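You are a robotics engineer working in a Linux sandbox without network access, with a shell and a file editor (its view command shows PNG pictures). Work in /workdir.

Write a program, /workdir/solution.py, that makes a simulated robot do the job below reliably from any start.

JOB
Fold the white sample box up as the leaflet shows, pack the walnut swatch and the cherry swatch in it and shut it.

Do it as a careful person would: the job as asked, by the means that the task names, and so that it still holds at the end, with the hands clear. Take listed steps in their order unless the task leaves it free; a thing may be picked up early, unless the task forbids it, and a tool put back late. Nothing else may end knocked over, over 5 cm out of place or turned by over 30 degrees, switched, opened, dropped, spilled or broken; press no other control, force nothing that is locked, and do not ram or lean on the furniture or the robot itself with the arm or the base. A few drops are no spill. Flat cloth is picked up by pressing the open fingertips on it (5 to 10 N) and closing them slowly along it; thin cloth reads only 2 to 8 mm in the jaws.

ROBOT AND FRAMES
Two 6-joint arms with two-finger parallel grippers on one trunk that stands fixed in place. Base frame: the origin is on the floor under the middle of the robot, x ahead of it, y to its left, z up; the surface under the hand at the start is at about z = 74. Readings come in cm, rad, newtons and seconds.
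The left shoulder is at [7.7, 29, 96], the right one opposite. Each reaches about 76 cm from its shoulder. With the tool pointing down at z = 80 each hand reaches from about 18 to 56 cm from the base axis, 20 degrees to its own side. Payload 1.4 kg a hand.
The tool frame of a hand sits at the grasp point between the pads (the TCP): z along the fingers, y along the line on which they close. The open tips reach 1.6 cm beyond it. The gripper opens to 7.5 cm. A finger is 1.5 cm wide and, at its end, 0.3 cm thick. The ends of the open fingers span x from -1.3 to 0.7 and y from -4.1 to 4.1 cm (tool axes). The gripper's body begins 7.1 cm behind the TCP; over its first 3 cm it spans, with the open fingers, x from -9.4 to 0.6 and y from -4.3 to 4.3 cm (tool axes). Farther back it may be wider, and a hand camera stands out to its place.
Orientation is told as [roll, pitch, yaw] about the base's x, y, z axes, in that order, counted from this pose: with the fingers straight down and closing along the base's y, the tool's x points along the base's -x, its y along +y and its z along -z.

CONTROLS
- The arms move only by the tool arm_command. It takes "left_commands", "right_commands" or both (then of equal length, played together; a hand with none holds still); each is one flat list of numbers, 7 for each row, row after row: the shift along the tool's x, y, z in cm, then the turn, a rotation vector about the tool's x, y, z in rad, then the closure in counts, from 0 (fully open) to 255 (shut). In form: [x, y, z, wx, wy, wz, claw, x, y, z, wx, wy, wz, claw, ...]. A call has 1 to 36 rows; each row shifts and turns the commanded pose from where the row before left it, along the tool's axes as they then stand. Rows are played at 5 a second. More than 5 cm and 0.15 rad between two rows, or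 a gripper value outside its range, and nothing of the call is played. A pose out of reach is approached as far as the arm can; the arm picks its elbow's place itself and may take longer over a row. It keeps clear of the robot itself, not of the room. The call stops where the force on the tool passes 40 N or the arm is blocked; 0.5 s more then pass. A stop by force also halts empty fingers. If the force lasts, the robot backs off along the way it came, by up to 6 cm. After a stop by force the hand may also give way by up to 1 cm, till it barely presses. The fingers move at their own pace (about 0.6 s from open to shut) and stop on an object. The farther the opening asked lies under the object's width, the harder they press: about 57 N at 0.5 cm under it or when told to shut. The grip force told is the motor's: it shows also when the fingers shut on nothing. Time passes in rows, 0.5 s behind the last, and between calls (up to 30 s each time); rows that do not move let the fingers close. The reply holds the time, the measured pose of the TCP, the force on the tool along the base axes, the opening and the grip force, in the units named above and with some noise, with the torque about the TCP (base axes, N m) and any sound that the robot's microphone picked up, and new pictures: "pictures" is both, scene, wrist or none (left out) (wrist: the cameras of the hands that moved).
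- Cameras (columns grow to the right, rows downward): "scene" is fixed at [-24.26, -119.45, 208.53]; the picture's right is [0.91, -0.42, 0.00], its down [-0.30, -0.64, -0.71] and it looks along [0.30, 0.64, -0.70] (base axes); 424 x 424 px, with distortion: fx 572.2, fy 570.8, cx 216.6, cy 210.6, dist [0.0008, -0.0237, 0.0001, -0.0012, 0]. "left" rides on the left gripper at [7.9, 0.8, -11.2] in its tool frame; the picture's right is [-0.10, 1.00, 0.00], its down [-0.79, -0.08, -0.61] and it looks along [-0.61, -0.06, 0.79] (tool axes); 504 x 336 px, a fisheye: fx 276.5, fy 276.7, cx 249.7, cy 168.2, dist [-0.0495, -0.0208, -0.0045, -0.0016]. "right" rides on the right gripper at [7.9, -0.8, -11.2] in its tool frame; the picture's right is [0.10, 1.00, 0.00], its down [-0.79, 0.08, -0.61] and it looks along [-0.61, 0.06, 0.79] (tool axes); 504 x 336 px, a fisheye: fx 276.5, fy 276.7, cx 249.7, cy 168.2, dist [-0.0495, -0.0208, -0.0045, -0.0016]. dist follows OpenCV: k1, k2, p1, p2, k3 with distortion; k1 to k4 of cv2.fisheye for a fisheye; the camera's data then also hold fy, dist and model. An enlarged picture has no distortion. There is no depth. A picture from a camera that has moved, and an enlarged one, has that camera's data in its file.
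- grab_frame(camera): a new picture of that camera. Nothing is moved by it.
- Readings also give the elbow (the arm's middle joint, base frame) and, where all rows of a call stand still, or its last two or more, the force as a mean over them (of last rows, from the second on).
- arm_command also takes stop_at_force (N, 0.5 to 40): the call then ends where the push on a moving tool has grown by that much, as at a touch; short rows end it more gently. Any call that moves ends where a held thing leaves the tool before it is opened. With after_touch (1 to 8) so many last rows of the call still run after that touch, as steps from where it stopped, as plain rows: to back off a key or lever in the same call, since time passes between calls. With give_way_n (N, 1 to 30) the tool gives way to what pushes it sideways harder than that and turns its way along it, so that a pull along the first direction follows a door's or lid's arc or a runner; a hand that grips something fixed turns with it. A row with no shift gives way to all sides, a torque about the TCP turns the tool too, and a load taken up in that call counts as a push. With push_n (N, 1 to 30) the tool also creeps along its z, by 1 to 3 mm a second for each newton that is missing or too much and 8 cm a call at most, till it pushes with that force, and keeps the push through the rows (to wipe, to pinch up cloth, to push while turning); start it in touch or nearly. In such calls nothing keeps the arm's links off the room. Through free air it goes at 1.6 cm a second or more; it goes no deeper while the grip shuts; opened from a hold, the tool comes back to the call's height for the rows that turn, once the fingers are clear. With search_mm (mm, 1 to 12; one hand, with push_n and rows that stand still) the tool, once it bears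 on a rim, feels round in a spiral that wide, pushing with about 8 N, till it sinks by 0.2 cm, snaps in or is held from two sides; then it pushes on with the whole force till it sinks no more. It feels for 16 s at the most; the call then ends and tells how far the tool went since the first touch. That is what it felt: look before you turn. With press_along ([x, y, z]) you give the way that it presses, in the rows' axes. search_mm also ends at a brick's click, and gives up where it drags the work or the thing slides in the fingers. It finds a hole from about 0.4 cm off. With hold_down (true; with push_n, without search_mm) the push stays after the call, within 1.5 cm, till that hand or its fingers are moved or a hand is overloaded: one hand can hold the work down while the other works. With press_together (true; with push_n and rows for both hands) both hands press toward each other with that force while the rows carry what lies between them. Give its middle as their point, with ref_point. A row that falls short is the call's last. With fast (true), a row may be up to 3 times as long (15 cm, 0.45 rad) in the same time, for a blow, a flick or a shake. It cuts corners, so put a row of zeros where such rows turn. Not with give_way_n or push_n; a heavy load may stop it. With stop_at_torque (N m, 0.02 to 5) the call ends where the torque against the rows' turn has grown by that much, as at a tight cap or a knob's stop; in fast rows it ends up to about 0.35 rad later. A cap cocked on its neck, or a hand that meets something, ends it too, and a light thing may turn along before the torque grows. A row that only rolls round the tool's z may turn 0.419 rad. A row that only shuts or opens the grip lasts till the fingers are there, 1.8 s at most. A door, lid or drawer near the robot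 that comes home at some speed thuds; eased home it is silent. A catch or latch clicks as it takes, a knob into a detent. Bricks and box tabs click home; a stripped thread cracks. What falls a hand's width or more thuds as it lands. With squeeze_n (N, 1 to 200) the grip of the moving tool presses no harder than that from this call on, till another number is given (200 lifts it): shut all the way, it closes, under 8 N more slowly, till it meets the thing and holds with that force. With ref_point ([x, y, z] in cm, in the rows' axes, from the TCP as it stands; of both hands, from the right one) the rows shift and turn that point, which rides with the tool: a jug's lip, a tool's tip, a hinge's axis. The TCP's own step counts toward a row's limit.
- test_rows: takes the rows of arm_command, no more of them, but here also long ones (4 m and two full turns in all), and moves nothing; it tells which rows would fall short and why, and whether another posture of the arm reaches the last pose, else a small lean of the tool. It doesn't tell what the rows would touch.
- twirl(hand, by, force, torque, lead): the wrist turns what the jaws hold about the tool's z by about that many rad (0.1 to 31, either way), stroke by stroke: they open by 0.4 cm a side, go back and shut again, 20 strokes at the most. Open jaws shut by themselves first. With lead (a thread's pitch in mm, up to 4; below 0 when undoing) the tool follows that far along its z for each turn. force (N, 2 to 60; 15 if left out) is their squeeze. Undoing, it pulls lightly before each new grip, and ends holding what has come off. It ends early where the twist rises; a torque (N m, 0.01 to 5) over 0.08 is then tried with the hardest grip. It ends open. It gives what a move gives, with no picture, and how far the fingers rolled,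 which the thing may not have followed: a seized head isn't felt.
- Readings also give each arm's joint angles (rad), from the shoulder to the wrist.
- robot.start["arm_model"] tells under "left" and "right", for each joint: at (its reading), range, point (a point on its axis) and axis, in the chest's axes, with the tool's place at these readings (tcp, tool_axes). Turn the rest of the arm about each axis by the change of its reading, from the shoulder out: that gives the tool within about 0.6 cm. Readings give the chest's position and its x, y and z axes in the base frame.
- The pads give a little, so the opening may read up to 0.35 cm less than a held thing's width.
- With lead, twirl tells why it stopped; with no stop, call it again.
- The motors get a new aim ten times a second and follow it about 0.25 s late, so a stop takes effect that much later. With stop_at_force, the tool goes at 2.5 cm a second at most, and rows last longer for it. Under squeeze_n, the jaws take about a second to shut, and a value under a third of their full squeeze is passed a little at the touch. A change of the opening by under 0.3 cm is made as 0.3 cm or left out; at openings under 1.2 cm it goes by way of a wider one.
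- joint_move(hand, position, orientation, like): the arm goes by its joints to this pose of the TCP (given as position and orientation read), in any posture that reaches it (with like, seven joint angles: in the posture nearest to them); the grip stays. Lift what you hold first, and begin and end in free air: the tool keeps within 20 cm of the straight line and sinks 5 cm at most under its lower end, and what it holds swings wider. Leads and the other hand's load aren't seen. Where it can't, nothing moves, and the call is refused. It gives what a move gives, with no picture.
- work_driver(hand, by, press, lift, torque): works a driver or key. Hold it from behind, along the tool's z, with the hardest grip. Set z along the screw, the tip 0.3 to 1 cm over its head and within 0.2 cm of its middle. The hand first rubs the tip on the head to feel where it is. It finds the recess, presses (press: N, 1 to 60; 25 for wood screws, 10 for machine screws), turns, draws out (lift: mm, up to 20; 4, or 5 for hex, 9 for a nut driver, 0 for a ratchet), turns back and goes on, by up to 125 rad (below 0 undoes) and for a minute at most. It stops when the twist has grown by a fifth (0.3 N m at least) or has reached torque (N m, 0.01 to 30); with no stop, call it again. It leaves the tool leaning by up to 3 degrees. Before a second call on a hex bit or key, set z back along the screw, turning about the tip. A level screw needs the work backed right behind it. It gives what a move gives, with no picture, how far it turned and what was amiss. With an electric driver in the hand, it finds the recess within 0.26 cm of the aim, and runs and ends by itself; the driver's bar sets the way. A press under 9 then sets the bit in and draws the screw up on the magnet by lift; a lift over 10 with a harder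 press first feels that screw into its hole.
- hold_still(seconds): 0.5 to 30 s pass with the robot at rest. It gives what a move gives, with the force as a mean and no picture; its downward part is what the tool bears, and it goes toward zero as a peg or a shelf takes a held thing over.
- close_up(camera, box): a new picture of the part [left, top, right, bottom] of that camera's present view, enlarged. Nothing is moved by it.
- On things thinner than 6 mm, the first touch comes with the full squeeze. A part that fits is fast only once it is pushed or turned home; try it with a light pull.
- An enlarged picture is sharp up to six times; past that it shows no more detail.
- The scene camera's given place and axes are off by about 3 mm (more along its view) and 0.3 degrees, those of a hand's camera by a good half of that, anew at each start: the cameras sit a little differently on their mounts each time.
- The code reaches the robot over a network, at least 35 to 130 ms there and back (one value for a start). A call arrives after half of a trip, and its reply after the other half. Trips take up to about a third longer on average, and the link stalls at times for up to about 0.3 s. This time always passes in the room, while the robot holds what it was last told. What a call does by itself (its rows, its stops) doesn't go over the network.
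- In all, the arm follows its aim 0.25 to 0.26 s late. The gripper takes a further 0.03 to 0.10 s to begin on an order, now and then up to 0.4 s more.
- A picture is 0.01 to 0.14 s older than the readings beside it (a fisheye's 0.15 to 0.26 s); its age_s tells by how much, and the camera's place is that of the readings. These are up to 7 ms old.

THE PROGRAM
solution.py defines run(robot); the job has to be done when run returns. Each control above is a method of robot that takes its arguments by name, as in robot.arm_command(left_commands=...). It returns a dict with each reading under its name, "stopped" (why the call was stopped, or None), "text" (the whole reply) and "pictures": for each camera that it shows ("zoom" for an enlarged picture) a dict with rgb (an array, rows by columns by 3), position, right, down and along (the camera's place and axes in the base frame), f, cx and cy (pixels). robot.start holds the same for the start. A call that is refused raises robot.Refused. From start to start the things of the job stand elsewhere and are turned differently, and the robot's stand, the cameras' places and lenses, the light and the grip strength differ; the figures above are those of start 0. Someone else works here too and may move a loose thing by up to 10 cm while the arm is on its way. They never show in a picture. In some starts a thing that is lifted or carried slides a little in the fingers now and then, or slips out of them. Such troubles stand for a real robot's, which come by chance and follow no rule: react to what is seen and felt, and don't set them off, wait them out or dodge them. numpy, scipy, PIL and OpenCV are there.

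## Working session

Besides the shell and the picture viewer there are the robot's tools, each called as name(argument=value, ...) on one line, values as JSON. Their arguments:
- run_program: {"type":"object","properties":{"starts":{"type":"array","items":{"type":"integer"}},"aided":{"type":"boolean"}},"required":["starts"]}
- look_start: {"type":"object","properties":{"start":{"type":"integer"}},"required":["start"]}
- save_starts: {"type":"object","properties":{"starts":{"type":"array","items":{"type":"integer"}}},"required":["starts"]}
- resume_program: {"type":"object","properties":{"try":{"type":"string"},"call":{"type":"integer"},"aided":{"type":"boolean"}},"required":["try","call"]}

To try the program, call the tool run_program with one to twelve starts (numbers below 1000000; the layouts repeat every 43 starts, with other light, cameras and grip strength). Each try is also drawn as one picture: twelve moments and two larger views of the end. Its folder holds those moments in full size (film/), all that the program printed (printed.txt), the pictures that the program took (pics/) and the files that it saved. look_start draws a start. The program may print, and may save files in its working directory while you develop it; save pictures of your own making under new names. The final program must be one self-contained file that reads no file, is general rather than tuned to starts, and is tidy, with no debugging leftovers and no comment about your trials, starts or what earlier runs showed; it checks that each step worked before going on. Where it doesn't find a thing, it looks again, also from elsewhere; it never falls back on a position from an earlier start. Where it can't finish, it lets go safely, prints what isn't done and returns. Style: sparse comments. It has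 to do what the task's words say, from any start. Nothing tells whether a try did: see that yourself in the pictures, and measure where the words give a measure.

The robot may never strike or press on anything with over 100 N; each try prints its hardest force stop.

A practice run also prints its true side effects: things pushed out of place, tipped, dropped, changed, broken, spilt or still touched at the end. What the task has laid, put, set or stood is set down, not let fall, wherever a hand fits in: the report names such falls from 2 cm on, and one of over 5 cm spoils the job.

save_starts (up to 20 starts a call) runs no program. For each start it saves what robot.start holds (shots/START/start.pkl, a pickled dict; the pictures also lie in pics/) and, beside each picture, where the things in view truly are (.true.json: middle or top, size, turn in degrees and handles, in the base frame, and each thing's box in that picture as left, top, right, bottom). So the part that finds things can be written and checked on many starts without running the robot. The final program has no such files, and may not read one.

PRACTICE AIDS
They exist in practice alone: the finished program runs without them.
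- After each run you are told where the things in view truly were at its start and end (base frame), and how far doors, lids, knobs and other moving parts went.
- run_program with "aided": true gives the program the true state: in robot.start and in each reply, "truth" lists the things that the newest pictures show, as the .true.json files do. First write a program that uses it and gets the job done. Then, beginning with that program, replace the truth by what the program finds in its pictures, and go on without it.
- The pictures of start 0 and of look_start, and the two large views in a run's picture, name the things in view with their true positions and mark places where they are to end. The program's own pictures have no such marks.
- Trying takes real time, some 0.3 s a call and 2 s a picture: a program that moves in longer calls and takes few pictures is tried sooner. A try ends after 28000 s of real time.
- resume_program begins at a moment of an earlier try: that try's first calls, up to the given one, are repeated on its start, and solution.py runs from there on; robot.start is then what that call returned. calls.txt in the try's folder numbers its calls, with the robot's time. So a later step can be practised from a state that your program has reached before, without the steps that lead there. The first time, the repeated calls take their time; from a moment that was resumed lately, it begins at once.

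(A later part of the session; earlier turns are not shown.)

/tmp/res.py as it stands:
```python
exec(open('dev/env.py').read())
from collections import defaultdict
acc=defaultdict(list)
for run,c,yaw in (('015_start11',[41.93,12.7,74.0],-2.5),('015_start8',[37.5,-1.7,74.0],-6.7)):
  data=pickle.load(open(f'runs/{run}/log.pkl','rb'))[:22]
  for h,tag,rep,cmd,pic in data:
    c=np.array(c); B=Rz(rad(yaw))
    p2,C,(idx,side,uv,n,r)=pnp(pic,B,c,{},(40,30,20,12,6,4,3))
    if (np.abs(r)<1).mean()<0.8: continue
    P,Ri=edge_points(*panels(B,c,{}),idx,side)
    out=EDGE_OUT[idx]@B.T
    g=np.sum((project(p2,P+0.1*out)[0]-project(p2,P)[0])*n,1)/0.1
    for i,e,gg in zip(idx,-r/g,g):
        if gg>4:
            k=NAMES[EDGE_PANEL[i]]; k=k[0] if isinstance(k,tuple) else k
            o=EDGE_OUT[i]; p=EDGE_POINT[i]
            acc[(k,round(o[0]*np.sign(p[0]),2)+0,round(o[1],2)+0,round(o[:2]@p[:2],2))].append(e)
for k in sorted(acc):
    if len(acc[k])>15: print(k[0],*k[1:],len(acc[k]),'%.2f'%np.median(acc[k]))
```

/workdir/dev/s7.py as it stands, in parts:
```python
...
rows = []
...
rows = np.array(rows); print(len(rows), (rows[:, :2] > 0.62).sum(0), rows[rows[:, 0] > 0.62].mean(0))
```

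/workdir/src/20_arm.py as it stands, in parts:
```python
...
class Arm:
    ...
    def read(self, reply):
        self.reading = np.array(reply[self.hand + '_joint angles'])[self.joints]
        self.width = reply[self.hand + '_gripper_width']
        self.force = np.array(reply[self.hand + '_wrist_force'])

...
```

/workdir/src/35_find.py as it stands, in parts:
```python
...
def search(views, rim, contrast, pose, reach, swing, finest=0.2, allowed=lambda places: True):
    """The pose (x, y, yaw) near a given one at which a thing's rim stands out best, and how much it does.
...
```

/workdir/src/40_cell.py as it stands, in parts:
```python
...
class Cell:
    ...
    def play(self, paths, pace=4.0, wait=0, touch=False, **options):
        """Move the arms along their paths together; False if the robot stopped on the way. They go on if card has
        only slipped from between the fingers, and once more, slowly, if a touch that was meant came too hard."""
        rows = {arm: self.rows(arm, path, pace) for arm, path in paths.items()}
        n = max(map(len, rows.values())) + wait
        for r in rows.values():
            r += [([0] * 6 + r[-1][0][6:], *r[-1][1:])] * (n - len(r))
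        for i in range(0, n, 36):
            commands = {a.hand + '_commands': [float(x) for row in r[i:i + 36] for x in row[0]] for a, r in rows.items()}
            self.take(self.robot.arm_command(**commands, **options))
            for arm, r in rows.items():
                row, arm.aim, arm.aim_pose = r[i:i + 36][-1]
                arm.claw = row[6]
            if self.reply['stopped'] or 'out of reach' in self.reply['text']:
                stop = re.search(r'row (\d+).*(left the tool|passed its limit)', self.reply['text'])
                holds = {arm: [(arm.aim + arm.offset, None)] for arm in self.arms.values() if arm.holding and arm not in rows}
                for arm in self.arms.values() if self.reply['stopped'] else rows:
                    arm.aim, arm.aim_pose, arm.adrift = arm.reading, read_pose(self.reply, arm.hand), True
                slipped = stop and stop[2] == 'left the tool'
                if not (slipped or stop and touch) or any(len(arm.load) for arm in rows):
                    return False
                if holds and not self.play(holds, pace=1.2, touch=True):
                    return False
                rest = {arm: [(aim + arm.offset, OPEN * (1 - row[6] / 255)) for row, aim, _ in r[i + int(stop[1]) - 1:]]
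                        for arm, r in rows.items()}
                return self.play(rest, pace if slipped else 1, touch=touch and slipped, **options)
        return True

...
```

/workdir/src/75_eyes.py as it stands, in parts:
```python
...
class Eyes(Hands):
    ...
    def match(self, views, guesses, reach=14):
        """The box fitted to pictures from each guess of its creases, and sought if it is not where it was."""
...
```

View /workdir/view/a.png

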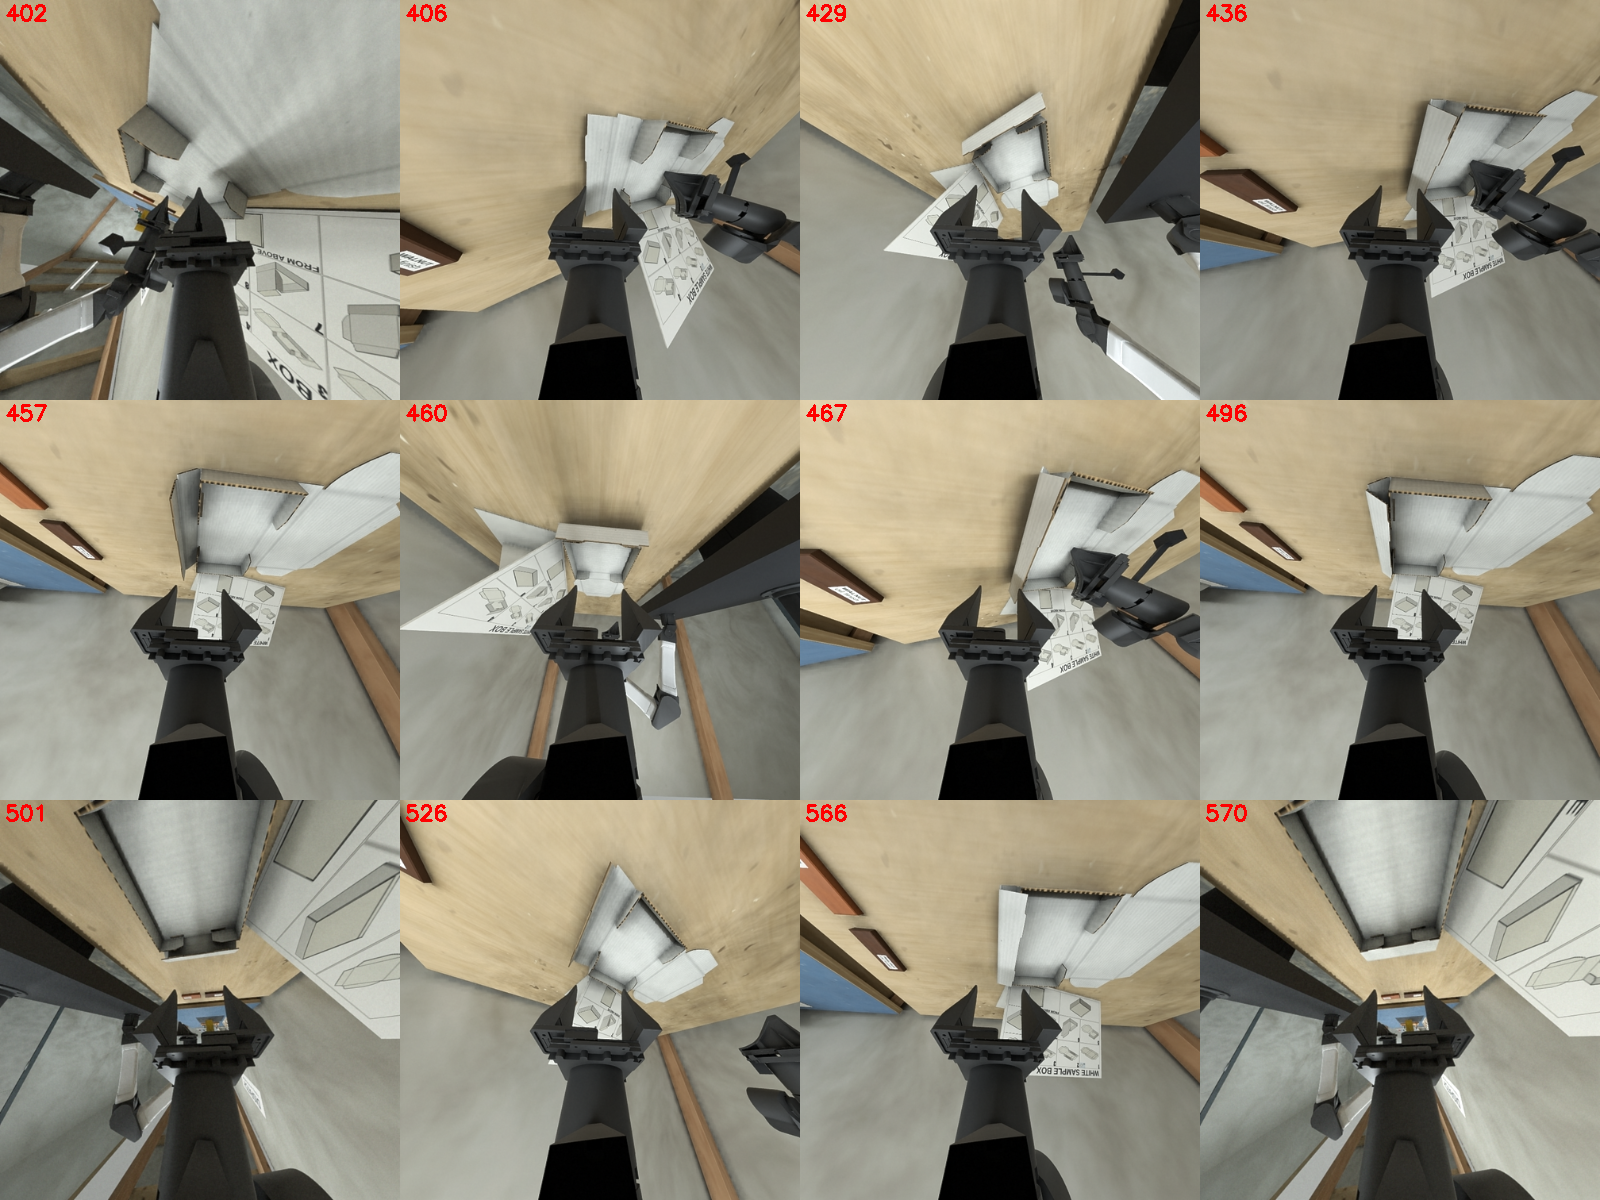

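View /workdir/view/b.png

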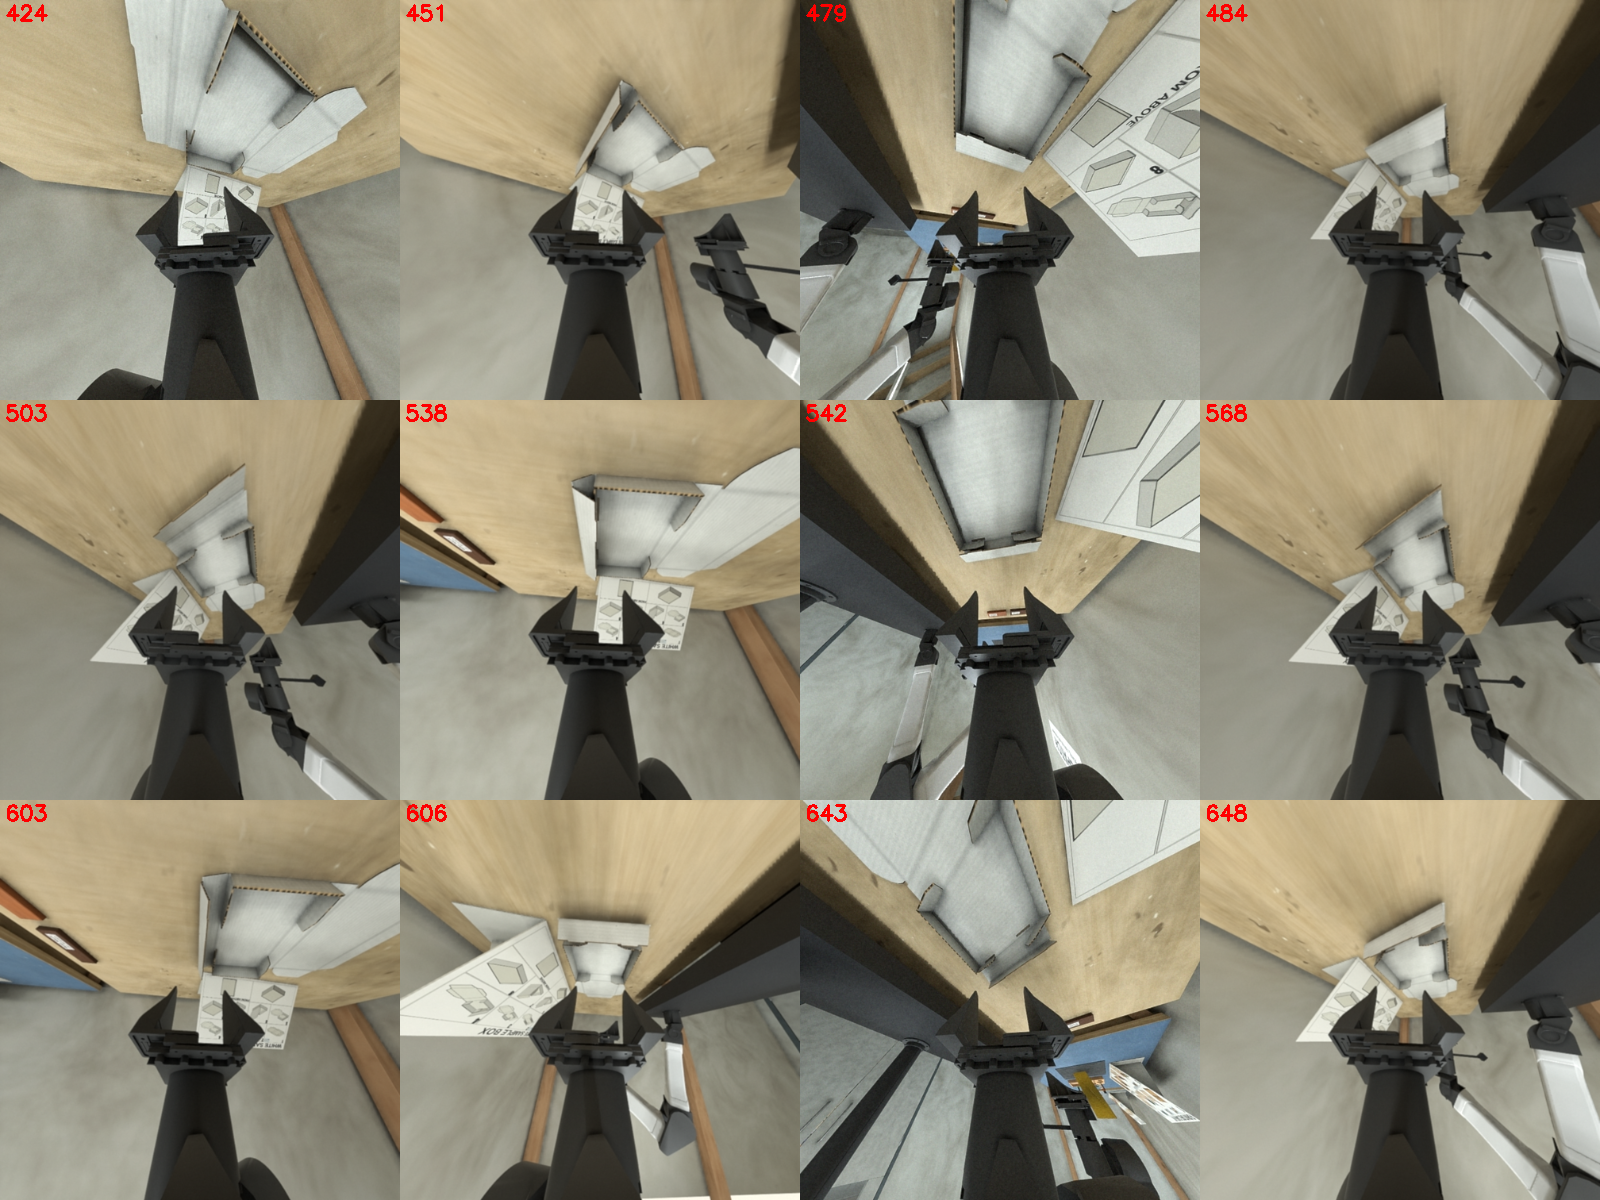

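```bash
cd /workdir; cat dev/res.py; cat dev/full.py; cat mk.sh
```

```text
def run(robot):
    c, stages = find_state(robot); drive(c, *stages)
def run(robot): drive(Dev(Counted(robot)))
cat src/[0-8]*.py dev/dbg.py "$@" > solution.py
```

```bash
cd /workdir && for r in runs/085_start181 runs/085_start224; do awk '/ROLL_OVER/{f=1} f{print} /LOCK front/{if(f)exit}' $r/log.txt | cut -c1-190; done; sed -n '425,482p' runs/086_start146/calls.txt | tr '\n' ';' | sed 's/arm_command/a/g; s/ s / /g'; echo; sed -n '405,460p' runs/086_start141/calls.txt | tr '\n' ';' | sed 's/arm_command/a/g; s/ s / /g'
```

```text
#306 ROLL_OVER front wall: right (0, -1, 0, np.False_) merit 1.18 help (('base', 0, 5.5), 25, 0.0, 270, 35, -90)
  #308 look l 138/67 err(-1.1 -0.2 -1) inner=18/15
      #309 l at [-0.   5.6  0.9] lag [ 0.  -0.1  0.1] F [ 0. -1. -1.] ff [0. 0. 0.] w0.0 inner=15 top=39 FFE=91 front=49 NFE=90 FS=87 (40.5, 6.0, -16.0)
  #312 look r 268/17 err(-1.0 -0.3 -1) inner=18/15
      #313 r at [ -0.3 -12.4   6.8] lag [0.3 0.1 0.2] F [-0.  0.  0.] ff [0. 0. 0.] w6.0  (40.5, 6.0, -16.0)
      #314 r at [  0.2 -12.4   7. ] lag [-0.2  0.   0. ] F [ 0. -0.  2.] ff [0. 0. 0.] w6.0  (40.5, 6.0, -16.0)
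      #315 r at [ 0.5 -7.7  7.6] lag [-0.5 -0.4 -0.3] F [-1.  0. -1.] ff [ 0.  1. -1.] w6.0 inner=16 top=47 front=66 (40.5, 6.0, -16.0)
      #316 r at [ 0.4 -5.5  6.5] lag [-0.4  0.2  0.2] F [-1.  1. -3.] ff [ 0.  1. -3.] w6.0 inner=20 top=57 front=79 (40.5, 6.0, -16.0)
      #317 r at [ 0.3 -4.5  4.8] lag [-0.3  0.4  0.4] F [-1.  0. -4.] ff [ 0. -0. -5.] w5.4 inner=25 top=76 front=85 (40.5, 6.0, -16.0)
      #318 r at [ 0.3 -4.3  4.1] lag [-0.3  0.1 -0. ] F [-2.  1. -5.] ff [ 0.  0. -5.] w4.6 inner=27 top=81 FFE=92 front=89 (40.5, 6.0, -16.0)
      #319 r at [ 0.2 -3.9  3.3] lag [-0.2 -0.7 -0.2] F [-1.  0. -4.] ff [-0.  1. -5.] w4.2 top=87 FFE=94 front=90 FS=89 (40.5, 6.0, -16.0)
      #320 r at [ 0.2 -4.5  2.9] lag [-0.2 -0.7 -0.5] F [-1.  1. -4.] ff [ 0.  2. -4.] w3.6 inner=29 top=96 FFE=90 (40.5, 6.0, -16.0)
      #321 r at [ 0.2 -8.1  1.6] lag [-0.2 -0.2 -0. ] F [-0.  1. -8.] ff [-0.  2. -9.] w3.4 inner=40 top=98 FS=90 (40.5, 6.0, -16.0)
      #322 r at [ 0.2 -8.1  0.1] lag [-0.2 -0.2  0.2] F [ -0.   1. -10.] ff [ -0.   2. -12.] w3.2 inner=53 (40.5, 6.0, -16.0)
      #323 r at [ 0.  -8.1  0.3] lag [-0.  -0.2  0.1] F [0. 1. 3.] ff [-0.  2.  0.] w3.2 top=97 (40.5, 6.0, -16.0)
  #334 NARROW front [ 90.  79. 100.] true [ 90.  77. 102.] eye [-8. -9. 27.] 523/16 479/221* 463/334* 518/422*
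#334 = t=533 front=90 top=77 inner=102 FS=90 FFE=90 FBE=90 NS=90 NFE=90 NBE=88 (40.5, 6.0, 74.1, -16.0, 0) | est err(-1.1 -0.2 -1) 
#334 LOCK front wall: left (0, -1, 0) merit 1.50 help None
#370 ROLL_OVER front wall: right (0, -1, 0, np.False_) merit 1.07 help (('base', 0, 5.5), 25, 0.0, 270, 35, -90)
  #372 look l 128/36 err(-1.1 -0.5 -1) FFE=86/90
      #373 l at [0.2 5.7 0.9] lag [-0.1 -0.1  0.1] F [-0. -0. -0.] ff [0. 0. 0.] w0.0 inner=15 top=35 front=50 NFE=90 FFE=90 (44.2, 5.9, -15.0)
  #376 look r 274/14 err(-0.9 -0.5 -1) FFE=86/90
      #377 r at [ -0.2 -12.6   6.6] lag [0.2 0.1 0.3] F [-0.  0. -0.] ff [0. 0. 0.] w5.9  (44.2, 5.9, -15.0)
      #378 r at [ -0.  -12.5   6.9] lag [0.  0.1 0. ] F [ 1. -0.  2.] ff [0. 0. 0.] w5.9  (44.2, 5.9, -15.0)
      #379 r at [ 0.6 -7.8  7.9] lag [-0.6 -0.6 -0.5] F [-0.  1. -2.] ff [ 0.  1. -1.] w5.9 inner=16 top=42 front=67 (44.2, 5.9, -15.0)
      #380 r at [ 0.6 -5.3  6.7] lag [-0.6 -0.1  0. ] F [-1.  0. -3.] ff [-0.  1. -3.] w5.9 inner=20 top=54 front=79 (44.2, 5.9, -15.0)
      #381 r at [ 0.5 -4.5  4.9] lag [-0.5  0.5  0.3] F [-1.  0. -5.] ff [-0. -0. -5.] w5.5 inner=27 top=72 front=82 (44.2, 5.9, -15.0)
      #382 r at [ 0.5 -4.   4. ] lag [-0.5 -0.3  0.1] F [-1.  1. -5.] ff [ 0.  0. -5.] w4.6 inner=29 top=80 front=89 FFE=93 (44.2, 5.9, -15.0)
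      #383 r at [ 0.5 -3.8  3.5] lag [-0.5 -0.8 -0.4] F [-1.  0. -5.] ff [ 0.  1. -5.] w4.2 top=84 front=90 FFE=94 FS=89 (44.2, 5.9, -15.0)
      #384 r at [ 0.4 -4.5  3.1] lag [-0.4 -0.8 -0.7] F [-1.  1. -4.] ff [-0.  2. -4.] w3.4 inner=31 top=93 FFE=92 FS=90 (44.2, 5.9, -15.0)
      #385 r at [ 0.3 -8.   1.6] lag [-0.3 -0.3 -0. ] F [-1.  1. -9.] ff [ 0.  2. -9.] w3.4 inner=40 top=98 (44.2, 5.9, -15.0)
   !! #386 arm_command stopped in row 1 (right hand): the force on the tool passed its limit at 40 N (the readings are from after the stop); the commanded pose is now the measured one
      #388 r at [ 0.2 -8.   0. ] lag [-0.2 -0.4  0.3] F [ -0.   1. -11.] ff [  0.   2. -12.] w3.2 inner=53 FFE=90 (44.2, 5.9, -15.0)
      #389 r at [ 0.2 -8.   0.1] lag [-0.2 -0.3  0.4] F [-0.  0.  3.] ff [0. 2. 0.] w3.2 top=97 front=89 (44.2, 5.9, -15.0)
  #402 NARROW front [ 89.  79. 100.] true [ 90.  78. 101.] eye [-2. -5. 29.] 313/12 288/151* 313/385* 258/360*
#402 = t=618 front=90 top=78 inner=101 FS=90 FFE=90 FBE=90 NS=91 NFE=90 NBE=88 (44.2, 5.9, 74.1, -15.0, 0) | est err(-0.8 -0.4 -1) FFE=86/90
#402 LOCK front wall: right (-2.2, -1, 0) merit 1.46 help None
425 652.3 a;426 654.2 a;427 656.2 a;428 658.0 a;429 660.3 a;430 662.1 a;431 663.2 a;432 664.8 a;433 666.3 a;434 671.2 a;435 673.5 a;436 673.5 close_up;437 673.6 close_up;438 681.0 a;439 684.8 a;440 684.8 close_up;441 685.0 close_up;442 689.7 a;443 689.8 close_up;444 690.8 a;445 692.6 a;446 695.4 a;447 695.5 close_up;448 696.7 a;449 697.5 a;450 698.4 a;451 699.2 a;452 700.1 a;453 700.9 a;454 701.9 a;455 704.0 a;456 705.6 a;457 708.9 a;458 711.4 a;459 711.5 close_up;460 711.6 close_up;461 715.5 a;462 715.6 close_up;463 716.6 a;464 718.2 a;465 721.8 a;466 721.9 close_up;467 723.5 a;468 724.4 a;469 725.4 a;470 726.6 a;471 727.9 a;472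 728.6 a;473 729.4 a;474 730.7 a;475 731.7 a;476 733.0 a;477 734.1 a;478 735.1 a;479 736.0 a;480 737.0 a;481 738.7 a;482 740.5 a;
405 656.8 a;406 658.0 a;407 659.5 a;408 661.3 a;409 664.7 a;410 666.4 a;411 666.4 close_up;412 666.6 close_up;413 673.5 a;414 673.6 close_up;415 673.7 close_up;416 678.6 a;417 678.7 close_up;418 679.8 a;419 681.6 a;420 685.0 a;421 685.0 close_up;422 686.2 a;423 687.1 a;424 688.1 a;425 689.1 a;426 690.1 a;427 691.0 a;428 692.3 a;429 693.1 a;430 694.4 a;431 695.8 a;432 698.2 a;433 698.9 a;434 699.7 a;435 700.9 a;436 702.6 a;437 704.4 a;438 706.2 a;439 708.0 a;440 710.3 a;441 712.1 a;442 713.8 a;443 715.4 a;444 717.2 a;445 721.0 a;446 721.8 joint_move;447 723.9 a;448 724.7 joint_move;449 724.8 close_up;450 724.9 close_up;451 732.3 a;452 736.2 a;453 736.2 close_up;454 736.4 close_up;455 742.5 a;456 742.6 close_up;457 743.7 a;458 745.5 a;459 749.6 a;460 749.6 close_up;
```

```bash
cd /workdir && python3 - <<'EOF'
import glob,re
for p in sorted(glob.glob('runs/07[4-7]*/log.txt')+glob.glob('runs/085*/log.txt')):
    L=open(p,errors='ignore').read().split('\n')
    for i,l in enumerate(L):
        if 'ROLL_OVER' in l:
            T={}; rows=[]; j=i+1; notes=''
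            while j<len(L) and not re.match(r'#\d+ = ',L[j]):
                m=re.match(r'      #(\d+) (\w) at \[(.*?)\] lag \[(.*?)\] F \[(.*?)\] ff \[(.*?)\] w(\S+)',L[j])
                T.update({k:int(v) for k,v in re.findall(r'\b(front|top|inner)=(-?\d+)\b(?!/)',L[j])} if m else {})
                if m: rows.append((m[3],m[7],dict(T)))
                if '!!' in L[j]: notes+=' '+('click' if 'click' in L[j] else 'F' if 'limit' in L[j] else 'slip' if 'left the' in L[j] else '?')
                if 'look r' in L[j] or 'look l' in L[j]: e=re.search(r'err\(.*?\)',L[j]); e=e and e[0]
                j+=1
            if j<len(L):
                opt=re.search(r': (left|right) (\(.*?\))',l)
                st=' '.join(re.findall(r'\b(?:front|top|inner)=-?\d+',L[j].split('|')[0]))
                print(p[5:-8],opt[1][0],opt[2][:14],e,'| start',tuple(rows[0][2].values()) if rows else '', '| last',rows[-1][0] if rows else '',rows[-1][1] if rows else '',tuple(rows[-1][2].get(k) for k in('front','top','inner')) if rows else '','->',st,notes)
            break
EOF
```

```text
075_start11 r (0, -1, 0) err(-0.5 -0.1 -1) | start (50, 30, 15) | last  0.2 -8.3  1.  3.3 (91, 98, 47) -> front=52 top=56 inner=26  F
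075_start3 r (0, -1, 0) err(0.3 -0.3 -1) | start (14, 34, 48) | last  0.2 -7.5  1.5 3.3 (77, 31, 13) -> front=48 top=21 inner=12  slip slip
075_start30 r (-2.2, -1, 0) err(0.1 -0.1 0) | start (48, 44, 15) | last  -2.5 -12.5   1.2 3.4 (3, 91, 17) -> front=18 top=50 inner=15 
075_start31 r (0, -1, 0) err(0.9 -0.5 0) | start (48, 38, 15) | last  0.  -8.2 -0.  3.1 (88, 97, 55) -> front=90 top=78 inner=101 
075_start32 r (2.2, -1, 14) err(-0.6 0.5 0) | start (51, 36, 14) | last  2.  -8.   0.4 3.2 (89, 97, 53) -> front=90 top=79 inner=100 
075_start33 r (2.2, -1, 14) err(0.1 1.1 2) | start (51, 27, 18) | last  2.2 -8.1  0.3 3.2 (90, 97, 53) -> front=90 top=80 inner=99 
075_start34 r (0, -1, 0) err(-0.8 0.6 1) | start (50, 36, 14) | last  0.1 -7.8  0.4 3.4 (88, 97, 50) -> front=90 top=78 inner=101 
075_start35 r (-2.2, -1, 14) err(-0.5 -0.5 -1) | start (51, 37, 14) | last -2.1 -8.1  0.3 3.2 (90, 98, 53) -> front=90 top=78 inner=101 
075_start36 r (0, -1, 0) err(-0.8 -0.0 0) | start (48, 37, 15) | last  0.2 -8.   0.1 3.2 (90, 98, 52) -> front=90 top=76 inner=103 
075_start37 r (0, -1, 0) err(-0.1 -0.4 -0) | start (51, 36, 15) | last  0.1 -7.9  0.3 3.3 (88, 97, 52) -> front=90 top=78 inner=101 
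075_start38 r (2.2, -1, 14) err(-0.4 -0.5 -1) | start (14, 33, 51) | last  2.  -8.1  0.4 3.4 (83, 34, 13) -> front=51 top=33 inner=14  slip slip
075_start9 r (0, -1, 0) err(-1.1 -0.5 -0) | start (48, 38, 18) | last  0.1 -7.9  0.  3.3 (88, 98, 52) -> front=90 top=78 inner=101  slip
076_start39 r (2.2, -1, 14) err(-0.1 -0.4 -1) | start (48, 29, 16) | last  2.1 -8.   0.1 3.3 (88, 98, 52) -> front=90 top=76 inner=102 
076_start46 r (0, -1, 0) err(0.3 -0.1 -0) | start (15, 33, 49) | last  0.1 -8.   0.5 3.3 (90, 98, 51) -> front=90 top=77 inner=102 
076_start48 r (2.2, -1, 14) err(0.2 1.0 2) | start (48, 43, 15) | last  2.2 -8.2  0.2 2.7 (90, 97, 61) -> front=90 top=78 inner=101 
076_start54 r (0, -1, 0) err(-0.3 -0.3 -0) | start (50, 32, 14) | last -0.  -8.1  0.2 3.5 (90, 98, 46) -> front=90 top=77 inner=102 
076_start57 r (0, -1, 0) err(-0.3 0.4 2) | start (15, 47, 48) | last -0.1 -7.7  0.3 3.4 (88, 96, 52) -> front=90 top=78 inner=101 
076_start62 r (0, -1, 14) err(-0.1 0.1 0) | start (51, 30, 14) | last -0.2 -7.8  0.1 3.2 (90, 98, 53) -> front=90 top=76 inner=103 
076_start64 r (0, -1, 0) err(0.5 1.0 3) | start (51, 35, 14) | last  0.  -7.7  0.2 3.3 (88, 97, 52) -> front=90 top=77 inner=102 
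076_start67 r (0, -1, 0) err(-0.9 0.3 0) | start (50, 30, 15) | last  0.1 -8.1  0.2 3.4 (88, 97, 50) -> front=90 top=77 inner=102 
076_start71 r (0, -1, 14) err(0.3 0.3 1) | start (50, 37, 14) | last -0.2 -7.9  0.3 3.2 (90, 97, 53) -> front=90 top=80 inner=99  slip
076_start73 r (0, -1, 0) err(0.2 0.2 1) | start (48, 38, 16) | last  0.1 -8.   0.2 3.3 (90, 98, 52) -> front=90 top=77 inner=102 
076_start81 r (2.2, -1, 14) err(-0.4 -0.1 -1) | start (15, 34, 51) | last  2.1 -8.1  0.3 3.3 (90, 97, 52) -> front=90 top=80 inner=99 
077_start44 r (0, -1, 0) err(-0.2 0.1 1) | start (14, 28, 51) | last -0.1 -8.  -0.  3.5 (87, 80, 66) -> front=52 top=44 inner=62  slip slip slip
077_start45 r (0, -1, 0) err(1.0 -0.8 -1) | start (16, 35, 48) | last  0.  -8.2 -0.  3.2 (89, 98, 53) -> front=90 top=77 inner=102 
077_start47 r (0, -1, 0) err(-0.4 0.3 0) | start (48, 41, 16) | last -0.1 -8.  -0.  3.3 (88, 97, 51) -> front=90 top=79 inner=100  F
077_start49 r (0, -1, 0) err(-0.7 0.1 0) | start (49, 36, 15) | last  0.  -8.1  0.4 3.2 (91, 98, 52) -> front=90 top=77 inner=102 
077_start50 r (0, -1, 0) err(0.5 -0.1 -1) | start (49, 30, 15) | last  0.  -7.9  0.1 3.7 (85, 58, 81) -> front=51 top=39 inner=70 
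077_start51 r (0, -1, 0) err(-0.6 -0.3 -2) | start (15, 31, 50) | last  0.1 -8.5 -0.  3.3 (88, 97, 52) -> front=90 top=78 inner=101  F slip
077_start53 r (0, -1, 0) err(-0.8 0.6 1) | start (48, 14, 40) | last  0.1 -7.9  0.2 3.3 (88, 95, 53) -> front=90 top=77 inner=102 
077_start55 r (2.2, -1, 14) err(-0.2 1.2 2) | start (50, 33, 14) | last  2.  -8.1 -0.2 3.2 (88, 97, 54) -> front=90 top=77 inner=102  F
077_start56 r (2.2, -1, 14) err(0.7 0.4 0) | start (47, 32, 15) | last  2.1 -8.   0.  3.1 (90, 97, 54) -> front=90 top=79 inner=100 
077_start58 r (0, -1, 14) err(0.1 -1.2 -2) | start (50, 31, 14) | last -0.1 -7.9  0.2 3.3 (91, 98, 52) -> front=90 top=76 inner=102 
077_start59 r (0, -1, 0) err(0.0 -1.0 -2) | start (17, 37, 47) | last -0.  -7.9  0.2 3.3 (90, 98, 52) -> front=90 top=79 inner=100  F
077_start86 r (2.2, -1, 14) err(0.0 0.1 0) | start (48, 33, 16) | last  1.9 -8.   0.2 3.4 (88, 98, 51) -> front=90 top=79 inner=100 
085_start138 r (0, -1, 0, np. err(-0.9 -0.3 -0) | start (17, 35, 51) | last  0.1 -8.1  0.2 3.3 (89, 98, 52) -> front=90 top=76 inner=103 
085_start181 r (0, -1, 0, np. err(-1.0 -0.3 -1) | start (15, 39, 49) | last  0.  -8.1  0.3 3.2 (90, 97, 53) -> front=90 top=77 inner=102 
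085_start224 r (0, -1, 0, np. err(-0.9 -0.5 -1) | start (15, 35, 50) | last  0.2 -8.   0.1 3.2 (89, 97, 53) -> front=90 top=78 inner=101  F
085_start267 r (0, -1, 0, np. err(-1.2 -0.5 -1) | start (14, 32, 49) | last  0.1 -8.   0.1 3.2 (89, 97, 54) -> front=90 top=76 inner=103 
085_start95 r (0, 1, 0, np.F err(-0.8 -0.4 -1) | start (16, 31, 48) | last -0.1 -8.3  0.1 3.3 (91, 98, 51) -> front=90 top=77 inner=102 
```

```bash
cd /workdir && for r in runs/077_start44 runs/077_start50 runs/085_start181; do echo == $r; awk '/CARRY_OVER front/{f=1} f{print} /ROLL_OVER/{g=1} /^#[0-9]+ = /{if(g)exit}' $r/log.txt | grep -v "look l\| l at" | sed 's/ ([0-9. ,-]*)$//; s/ N[FBS]*E*=[0-9]*//g; s/ F[FBS]E*=[0-9]*//g' | cut -c1-150; done
```

```text
== runs/077_start44
#367 CARRY_OVER front wall: right (0, -1, 14) merit 1.50 help (('base', 0, 5.5), 25, 0.0, 315, 35, -90)
  #373 look r 239/54 err(-0.1 0.1 1) 
      #374 r at [ -0.1 -18.6   0.3] lag [ 0.1  0.  -0.3] F [ 0.  1. -1.] ff [0. 0. 0.] w4.5 
      #375 r at [ -0.4 -18.7  -0.3] lag [0.4 0.1 0.3] F [ 0.  0. -0.] ff [0. 0. 0.] w4.5 
      #376 r at [  0.  -18.6  -0.1] lag [-0.   0.1  0.1] F [ 0. -1.  2.] ff [0. 0. 0.] w4.5 
      #378 r at [  0.3 -16.3   3. ] lag [-0.3 -0.2 -0.5] F [0. 3. 1.] ff [-0.  3.  1.] w4.5 inner=23 top=8 front=10
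      #379 r at [  0.4 -15.6   4.2] lag [-0.4 -0.2 -0.2] F [-0.  3.  1.] ff [-0.  3.  1.] w4.5 inner=26 top=10 front=15
      #380 r at [  0.3 -14.1   6. ] lag [-0.3 -0.3 -0.2] F [-0.  2.  2.] ff [-0.  2.  1.] w4.5 front=30
      #381 r at [  0.5 -12.3   7.4] lag [-0.5  0.1 -0.4] F [ 0.  4. -4.] ff [ 0.  3. -1.] w4.5 front=43
      #382 r at [ 0.3 -9.7  7.5] lag [-0.3  0.1  0. ] F [-0.  3. -3.] ff [ 0.  2. -1.] w4.5 front=63
      #383 r at [-0.1 -7.3  6.9] lag [0.1 0.1 0.2] F [-0.  3. -3.] ff [ 0.  2. -2.] w4.5 inner=20 top=6 front=86
      #384 r at [-0.1 -6.1  6.4] lag [0.1 0.1 0.1] F [ 0.  6. -7.] ff [ 0.  5. -5.] w4.5 inner=28 top=15 front=93
      #385 r at [-0.2 -5.3  5.7] lag [ 0.2 -0.1 -0.2] F [ 1.  4. -9.] ff [ 0.  3. -7.] w4.5 inner=31 top=38
      #386 r at [-0.1 -5.1  5.2] lag [ 0.1 -0.3 -0.6] F [  2.   2. -12.] ff [-0. -0. -7.] w4.4 inner=30 top=56
      #387 r at [ 0.  -5.3  5.2] lag [-0.  -0.1 -0.6] F [  1.   2. -12.] ff [-0. -0. -7.] w4.4 
      #388 r at [-0.2 -5.1  5.2] lag [ 0.2 -0.2 -0.6] F [  1.   2. -11.] ff [-0. -0. -7.] w4.4 top=57
  #394 NARROW front [50. 31. 14.] true [51. 28. 14.] eye [-13. -16.  25.] 929/185 526/340* 528/363*
#394 = t=640 front=51 top=28 inner=14 (40.8, 9.9, 74.1, 0.0, 0) | est err(-0.2 0.2 1)/89/83/88
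#394 ROLL_OVER front wall: right (0, -1, 0) merit 1.09 help (('base', 0, 5.5), 25, 0.0, 270, 35, -90)
  #400 look r 243/37 err(-0.2 0.1 1)/89/83/88
      #401 r at [ -0.4 -13.    6.5] lag [0.4 0.2 0.2] F [-0.  0.  0.] ff [0. 0. 0.] w6.0 
      #402 r at [  0.3 -12.7   6.9] lag [-0.3 -0.1 -0.2] F [-0.  0.  0.] ff [0. 0. 0.] w6.0 
      #403 r at [ -0.2 -12.8   6.5] lag [ 0.2 -0.   0.2] F [-0. -0.  1.] ff [0. 0. 0.] w6.0 
      #404 r at [  0.2 -12.8   7. ] lag [-0.2 -0.1 -0.3] F [ 0. -0.  1.] ff [0. 0. 0.] w6.0 
      #405 r at [ 0.4 -8.6  7.3] lag [-0.4 -0.1  0.1] F [-1.  1. -1.] ff [ 0.  1. -1.] w6.0 inner=15 top=33 front=69
      #406 r at [ 0.3 -5.6  6.4] lag [-0.3  0.2  0.3] F [-1.  1. -3.] ff [ 0.  1. -3.] w6.0 inner=18 top=40 front=90
      #407 r at [ 0.3 -5.1  5.1] lag [-0.3  1.   0.1] F [-1.  2. -7.] ff [ 0. -0. -5.] w5.7 inner=29 top=56 front=91
      #408 r at [ 0.3 -4.8  4.9] lag [-0.3  0.6 -0.8] F [ -1.   4. -10.] ff [-0.  0. -5.] w4.5 inner=33 top=59
      #409 r at [ 0.2 -3.8  3.7] lag [-0.2 -0.8 -0.6] F [-0.  3. -8.] ff [-0.  1. -5.] w4.3 inner=54 top=57
   !! #410 arm_command stopped in row 1 (right hand): the held thing left the tool; the commanded pose is now the measured one
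   !! #412 arm_command stopped in row 2 (right hand): the held thing left the tool; the commanded pose is now the measured one
      #414 r at [ 0.  -4.3  2.3] lag [-0.  -0.9  0.1] F [-1.  1. -4.] ff [ 0.  2. -4.] w3.6 inner=60 top=73
   !! #415 arm_command stopped in row 1 (right hand): the held thing left the tool; the commanded pose is now the measured one
      #417 r at [-0.1 -7.9 -0.1] lag [ 0.1 -0.4  1.6] F [-0.  1. -6.] ff [-0.  2. -9.] w3.5 inner=66 top=80 front=87
      #418 r at [-0.2 -7.9 -0.1] lag [ 0.2 -0.5  0.4] F [  0.  -0. -10.] ff [ -0.   2. -12.] w3.5 
      #419 r at [-0.1 -8.  -0. ] lag [ 0.1 -0.3  0.5] F [ 1. -0.  4.] ff [-0.  2.  0.] w3.5 
  #431 NARROW front [52. 56. 55.] true [52. 44. 62.] eye [-15.  -7.  24.] 760/51 730/50 671/45 666/50
  #435 NARROW front [50. 54. 56.] true [52. 44. 62.] eye [ 0.  8. 25.] 353/34 355/30 346/59 352/24
#435 = t=708 front=52 top=44 inner=62 (40.8, 9.9, 74.1, 0.0, 0) | est err(-0.1 -0.2 0)/89 inner=56/62 top=54/44/88
== runs/077_start50
#313 CARRY_OVER front wall: right (0, -1, 0) merit 1.46 help (('base', 0, 5.5), 25, 0.0, 270, 35, -90)
  #319 look r 220/19 err(0.5 -0.0 -0) 
      #320 r at [ -0.1 -18.7  -0.1] lag [0.1 0.2 0.1] F [-0.  1. -2.] ff [0. 0. 0.] w4.7 
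      #321 r at [ -0.1 -18.7  -0.1] lag [0.1 0.1 0.1] F [ 0. -0.  1.] ff [0. 0. 0.] w4.7 
      #322 r at [ -0.  -18.6  -0.1] lag [0.  0.1 0.1] F [ 0. -0.  1.] ff [0. 0. 0.] w4.7 
      #324 r at [  0.1 -16.4   3. ] lag [-0.1 -0.1 -0.5] F [0. 3. 2.] ff [-0.  3.  1.] w4.4 front=9 top=8 inner=24
      #325 r at [  0.2 -15.5   4.3] lag [-0.2 -0.3 -0.2] F [0. 2. 2.] ff [-0.  3.  1.] w4.4 front=15 top=11 inner=28
      #326 r at [  0.2 -14.3   5.9] lag [-0.2 -0.1 -0. ] F [-0.  1.  3.] ff [-0.  2.  1.] w4.4 front=27
      #327 r at [  0.2 -12.3   7.2] lag [-0.2  0.1 -0.2] F [-0.  3. -2.] ff [-0.  3. -1.] w4.4 front=44
      #328 r at [ 0.1 -9.6  7.7] lag [-0.1 -0.  -0.2] F [-1.  3. -3.] ff [-0.  2. -1.] w4.4 front=65
      #329 r at [ 0.1 -7.   7.4] lag [-0.1 -0.3 -0.2] F [-0.  2. -4.] ff [ 0.  2. -2.] w4.4 front=88 top=8 inner=22
      #330 r at [ 0.1 -5.6  6.8] lag [-0.1 -0.4 -0.3] F [-0.  6. -7.] ff [ 0.  5. -5.] w4.4 front=91 top=22 inner=32
      #331 r at [ 0.1 -5.1  6. ] lag [-0.1 -0.3 -0.4] F [-0.  3. -8.] ff [ 0.  3. -7.] w4.4 top=41
      #332 r at [ 0.2 -4.9  5.2] lag [-0.2 -0.4 -0.5] F [-0.  0. -9.] ff [-0. -0. -7.] w4.3 top=61
      #333 r at [ 0.1 -4.9  5. ] lag [-0.1 -0.4 -0.4] F [-0. -1. -8.] ff [-0. -0. -7.] w4.3 top=64
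  #339 NARROW front [50. 32. 14.] true [49. 30. 15.] eye [-10. -20.  25.] 827/81 660/334* 575/285*
#339 = t=546 front=49 top=30 inner=15 (41.1, 5.8, 74.1, -17.0, 0) | est err(0.5 -0.1 -1) 
#339 ROLL_OVER front wall: right (0, -1, 0) merit 1.18 help (('base', 0, 5.5), 25, 0.0, 270, 35, -90)
  #345 look r 271/48 err(0.5 -0.1 -1) 
      #346 r at [ -0.2 -13.    6.2] lag [0.2 0.2 0.5] F [-0. -0.  1.] ff [0. 0. 0.] w6.0 
      #347 r at [  0.2 -12.8   6.8] lag [-0.2 -0.  -0. ] F [ 0. -1.  3.] ff [0. 0. 0.] w6.0 
      #348 r at [  0.2 -12.7   7. ] lag [-0.2 -0.1 -0.3] F [-0. -0. -0.] ff [0. 0. 0.] w6.0 
      #349 r at [  0.  -12.8   7. ] lag [-0.   0.  -0.3] F [-0.  1. -2.] ff [0. 0. 0.] w6.0 
      #350 r at [ 0.  -8.2  7.3] lag [-0.  -0.4  0.1] F [-0.  1. -2.] ff [ 0.  1. -1.] w6.0 front=70 top=35
      #351 r at [ 0.  -5.7  6.5] lag [-0.   0.3  0.2] F [-0.  1. -3.] ff [-0.  1. -3.] w6.0 front=86 top=44 inner=20
      #352 r at [ 0.  -4.6  5.1] lag [-0.   0.6  0.1] F [-1.  2. -7.] ff [ 0. -0. -5.] w5.4 front=90 top=61 inner=28
      #353 r at [-0.1 -4.7  4. ] lag [0.1 0.4 0. ] F [-1.  3. -8.] ff [-0.  0. -5.] w4.6 top=78 inner=31
      #354 r at [-0.  -3.8  3.1] lag [ 0.  -0.8  0. ] F [-0.  1. -6.] ff [-0.  1. -5.] w4.2 top=90 inner=28
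      #355 r at [ 0.  -4.5  2.8] lag [-0.  -0.7 -0.4] F [ 0.  2. -5.] ff [ 0.  2. -4.] w3.4 top=97 inner=31
      #356 r at [ 0.1 -8.   1.6] lag [-0.1 -0.3 -0. ] F [ -0.   1. -11.] ff [-0.  2. -9.] w3.4 inner=42
      #357 r at [ 0.1 -8.3  0.1] lag [-0.1 -0.   0.2] F [  0.   1. -13.] ff [ -0.   2. -12.] w3.3 inner=55
      #358 r at [ 0.  -7.9  0.1] lag [-0.  -0.4  0.4] F [0. 1. 1.] ff [-0.  2.  0.] w3.7 front=85 top=58 inner=81
  #371 NARROW front [52. 50. 63.] true [51. 39. 70.] eye [-8. -8. 28.] 715/14 702/14 675/17 690/125
  #375 NARROW front [50. 49. 63.] true [51. 39. 70.] eye [ 4.  7. 25.] 370/26 370/31 369/64 365/30
#375 = t=606 front=51 top=39 inner=70 (40.5, 5.1, 74.1, -17.0, 0) | est err(0.4 -0.2 -1) top=49/39 inner=63/70
== runs/085_start181
#281 CARRY_OVER front wall: right (0, -1, 0) merit 1.50 help (('base', 0, 5.5), 25, 0.0, 270, 35, -90)
  #288 look r 222/14 err(-1.0 -0.2 -1) 
      #289 r at [ -0.2 -18.9   0.2] lag [ 0.2  0.3 -0.2] F [-1.  2. -4.] ff [0. 0. 0.] w4.4 
      #290 r at [  0.2 -18.6   0.1] lag [-0.2 -0.1 -0.1] F [-0.  2. -4.] ff [0. 0. 0.] w4.4 
      #292 r at [  0.1 -16.6   2.6] lag [-0.1 -0.1 -0.1] F [-0.  4.  1.] ff [-0.  3.  1.] w4.5 inner=24 top=7 front=7
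      #293 r at [  0.1 -15.6   4.1] lag [-0.1 -0.3  0. ] F [0. 3. 0.] ff [-0.  3.  1.] w4.5 inner=28 top=10 front=14
      #294 r at [  0.1 -14.3   5.7] lag [-0.1 -0.3  0.2] F [0. 1. 2.] ff [-0.  2.  1.] w4.4 front=26
      #295 r at [  0.1 -12.6   7. ] lag [-0.1  0.3  0.1] F [-0.  4. -3.] ff [-0.  3. -1.] w4.4 front=41
      #296 r at [ -0.  -10.    7.4] lag [0.  0.3 0.2] F [-1.  3. -3.] ff [ 0.  2. -1.] w4.4 inner=26 front=64
      #297 r at [-0.1 -7.   7.2] lag [ 0.1 -0.3  0. ] F [-0.  2. -3.] ff [-0.  2. -2.] w4.4 inner=22 top=6 front=90
      #298 r at [-0.  -5.9  6.4] lag [ 0.  -0.1  0.1] F [-0.  6. -7.] ff [ 0.  5. -5.] w4.5 inner=32 top=28 front=91
      #299 r at [-0.  -5.5  5.8] lag [ 0.  -0.  -0.2] F [ -0.   4. -10.] ff [ 0.  3. -7.] w4.4 top=47
      #300 r at [ 0.  -5.3  4.6] lag [-0.  -0.1  0. ] F [ -0.   2. -10.] ff [ 0.  0. -7.] w4.4 top=78
  #306 NARROW front [50. 37. 18.] true [49. 39. 15.] eye [-10. -20.  25.] 767/29 525/296* 609/363*
#306 = t=490 front=49 top=39 inner=15 (40.5, 6.0, 74.1, -16.0, 0) | est err(-1.1 -0.3 -1) inner=18/15
#306 ROLL_OVER front wall: right (0, -1, 0, np.False_) merit 1.18 help (('base', 0, 5.5), 25, 0.0, 270, 35, -90)
  #312 look r 268/17 err(-1.0 -0.3 -1) inner=18/15
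      #313 r at [ -0.3 -12.4   6.8] lag [0.3 0.1 0.2] F [-0.  0.  0.] ff [0. 0. 0.] w6.0 
      #314 r at [  0.2 -12.4   7. ] lag [-0.2  0.   0. ] F [ 0. -0.  2.] ff [0. 0. 0.] w6.0 
      #315 r at [ 0.5 -7.7  7.6] lag [-0.5 -0.4 -0.3] F [-1.  0. -1.] ff [ 0.  1. -1.] w6.0 inner=16 top=47 front=66
      #316 r at [ 0.4 -5.5  6.5] lag [-0.4  0.2  0.2] F [-1.  1. -3.] ff [ 0.  1. -3.] w6.0 inner=20 top=57 front=79
      #317 r at [ 0.3 -4.5  4.8] lag [-0.3  0.4  0.4] F [-1.  0. -4.] ff [ 0. -0. -5.] w5.4 inner=25 top=76 front=85
      #318 r at [ 0.3 -4.3  4.1] lag [-0.3  0.1 -0. ] F [-2.  1. -5.] ff [ 0.  0. -5.] w4.6 inner=27 top=81 front=89
      #319 r at [ 0.2 -3.9  3.3] lag [-0.2 -0.7 -0.2] F [-1.  0. -4.] ff [-0.  1. -5.] w4.2 top=87 front=90
      #320 r at [ 0.2 -4.5  2.9] lag [-0.2 -0.7 -0.5] F [-1.  1. -4.] ff [ 0.  2. -4.] w3.6 inner=29 top=96
      #321 r at [ 0.2 -8.1  1.6] lag [-0.2 -0.2 -0. ] F [-0.  1. -8.] ff [-0.  2. -9.] w3.4 inner=40 top=98
      #322 r at [ 0.2 -8.1  0.1] lag [-0.2 -0.2  0.2] F [ -0.   1. -10.] ff [ -0.   2. -12.] w3.2 inner=53
      #323 r at [ 0.  -8.1  0.3] lag [-0.  -0.2  0.1] F [0. 1. 3.] ff [-0.  2.  0.] w3.2 top=97
  #334 NARROW front [ 90.  79. 100.] true [ 90.  77. 102.] eye [-8. -9. 27.] 523/16 479/221* 463/334* 518/422*
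#334 = t=533 front=90 top=77 inner=102 (40.5, 6.0, 74.1, -16.0, 0) | est err(-1.1 -0.2 -1) 
```

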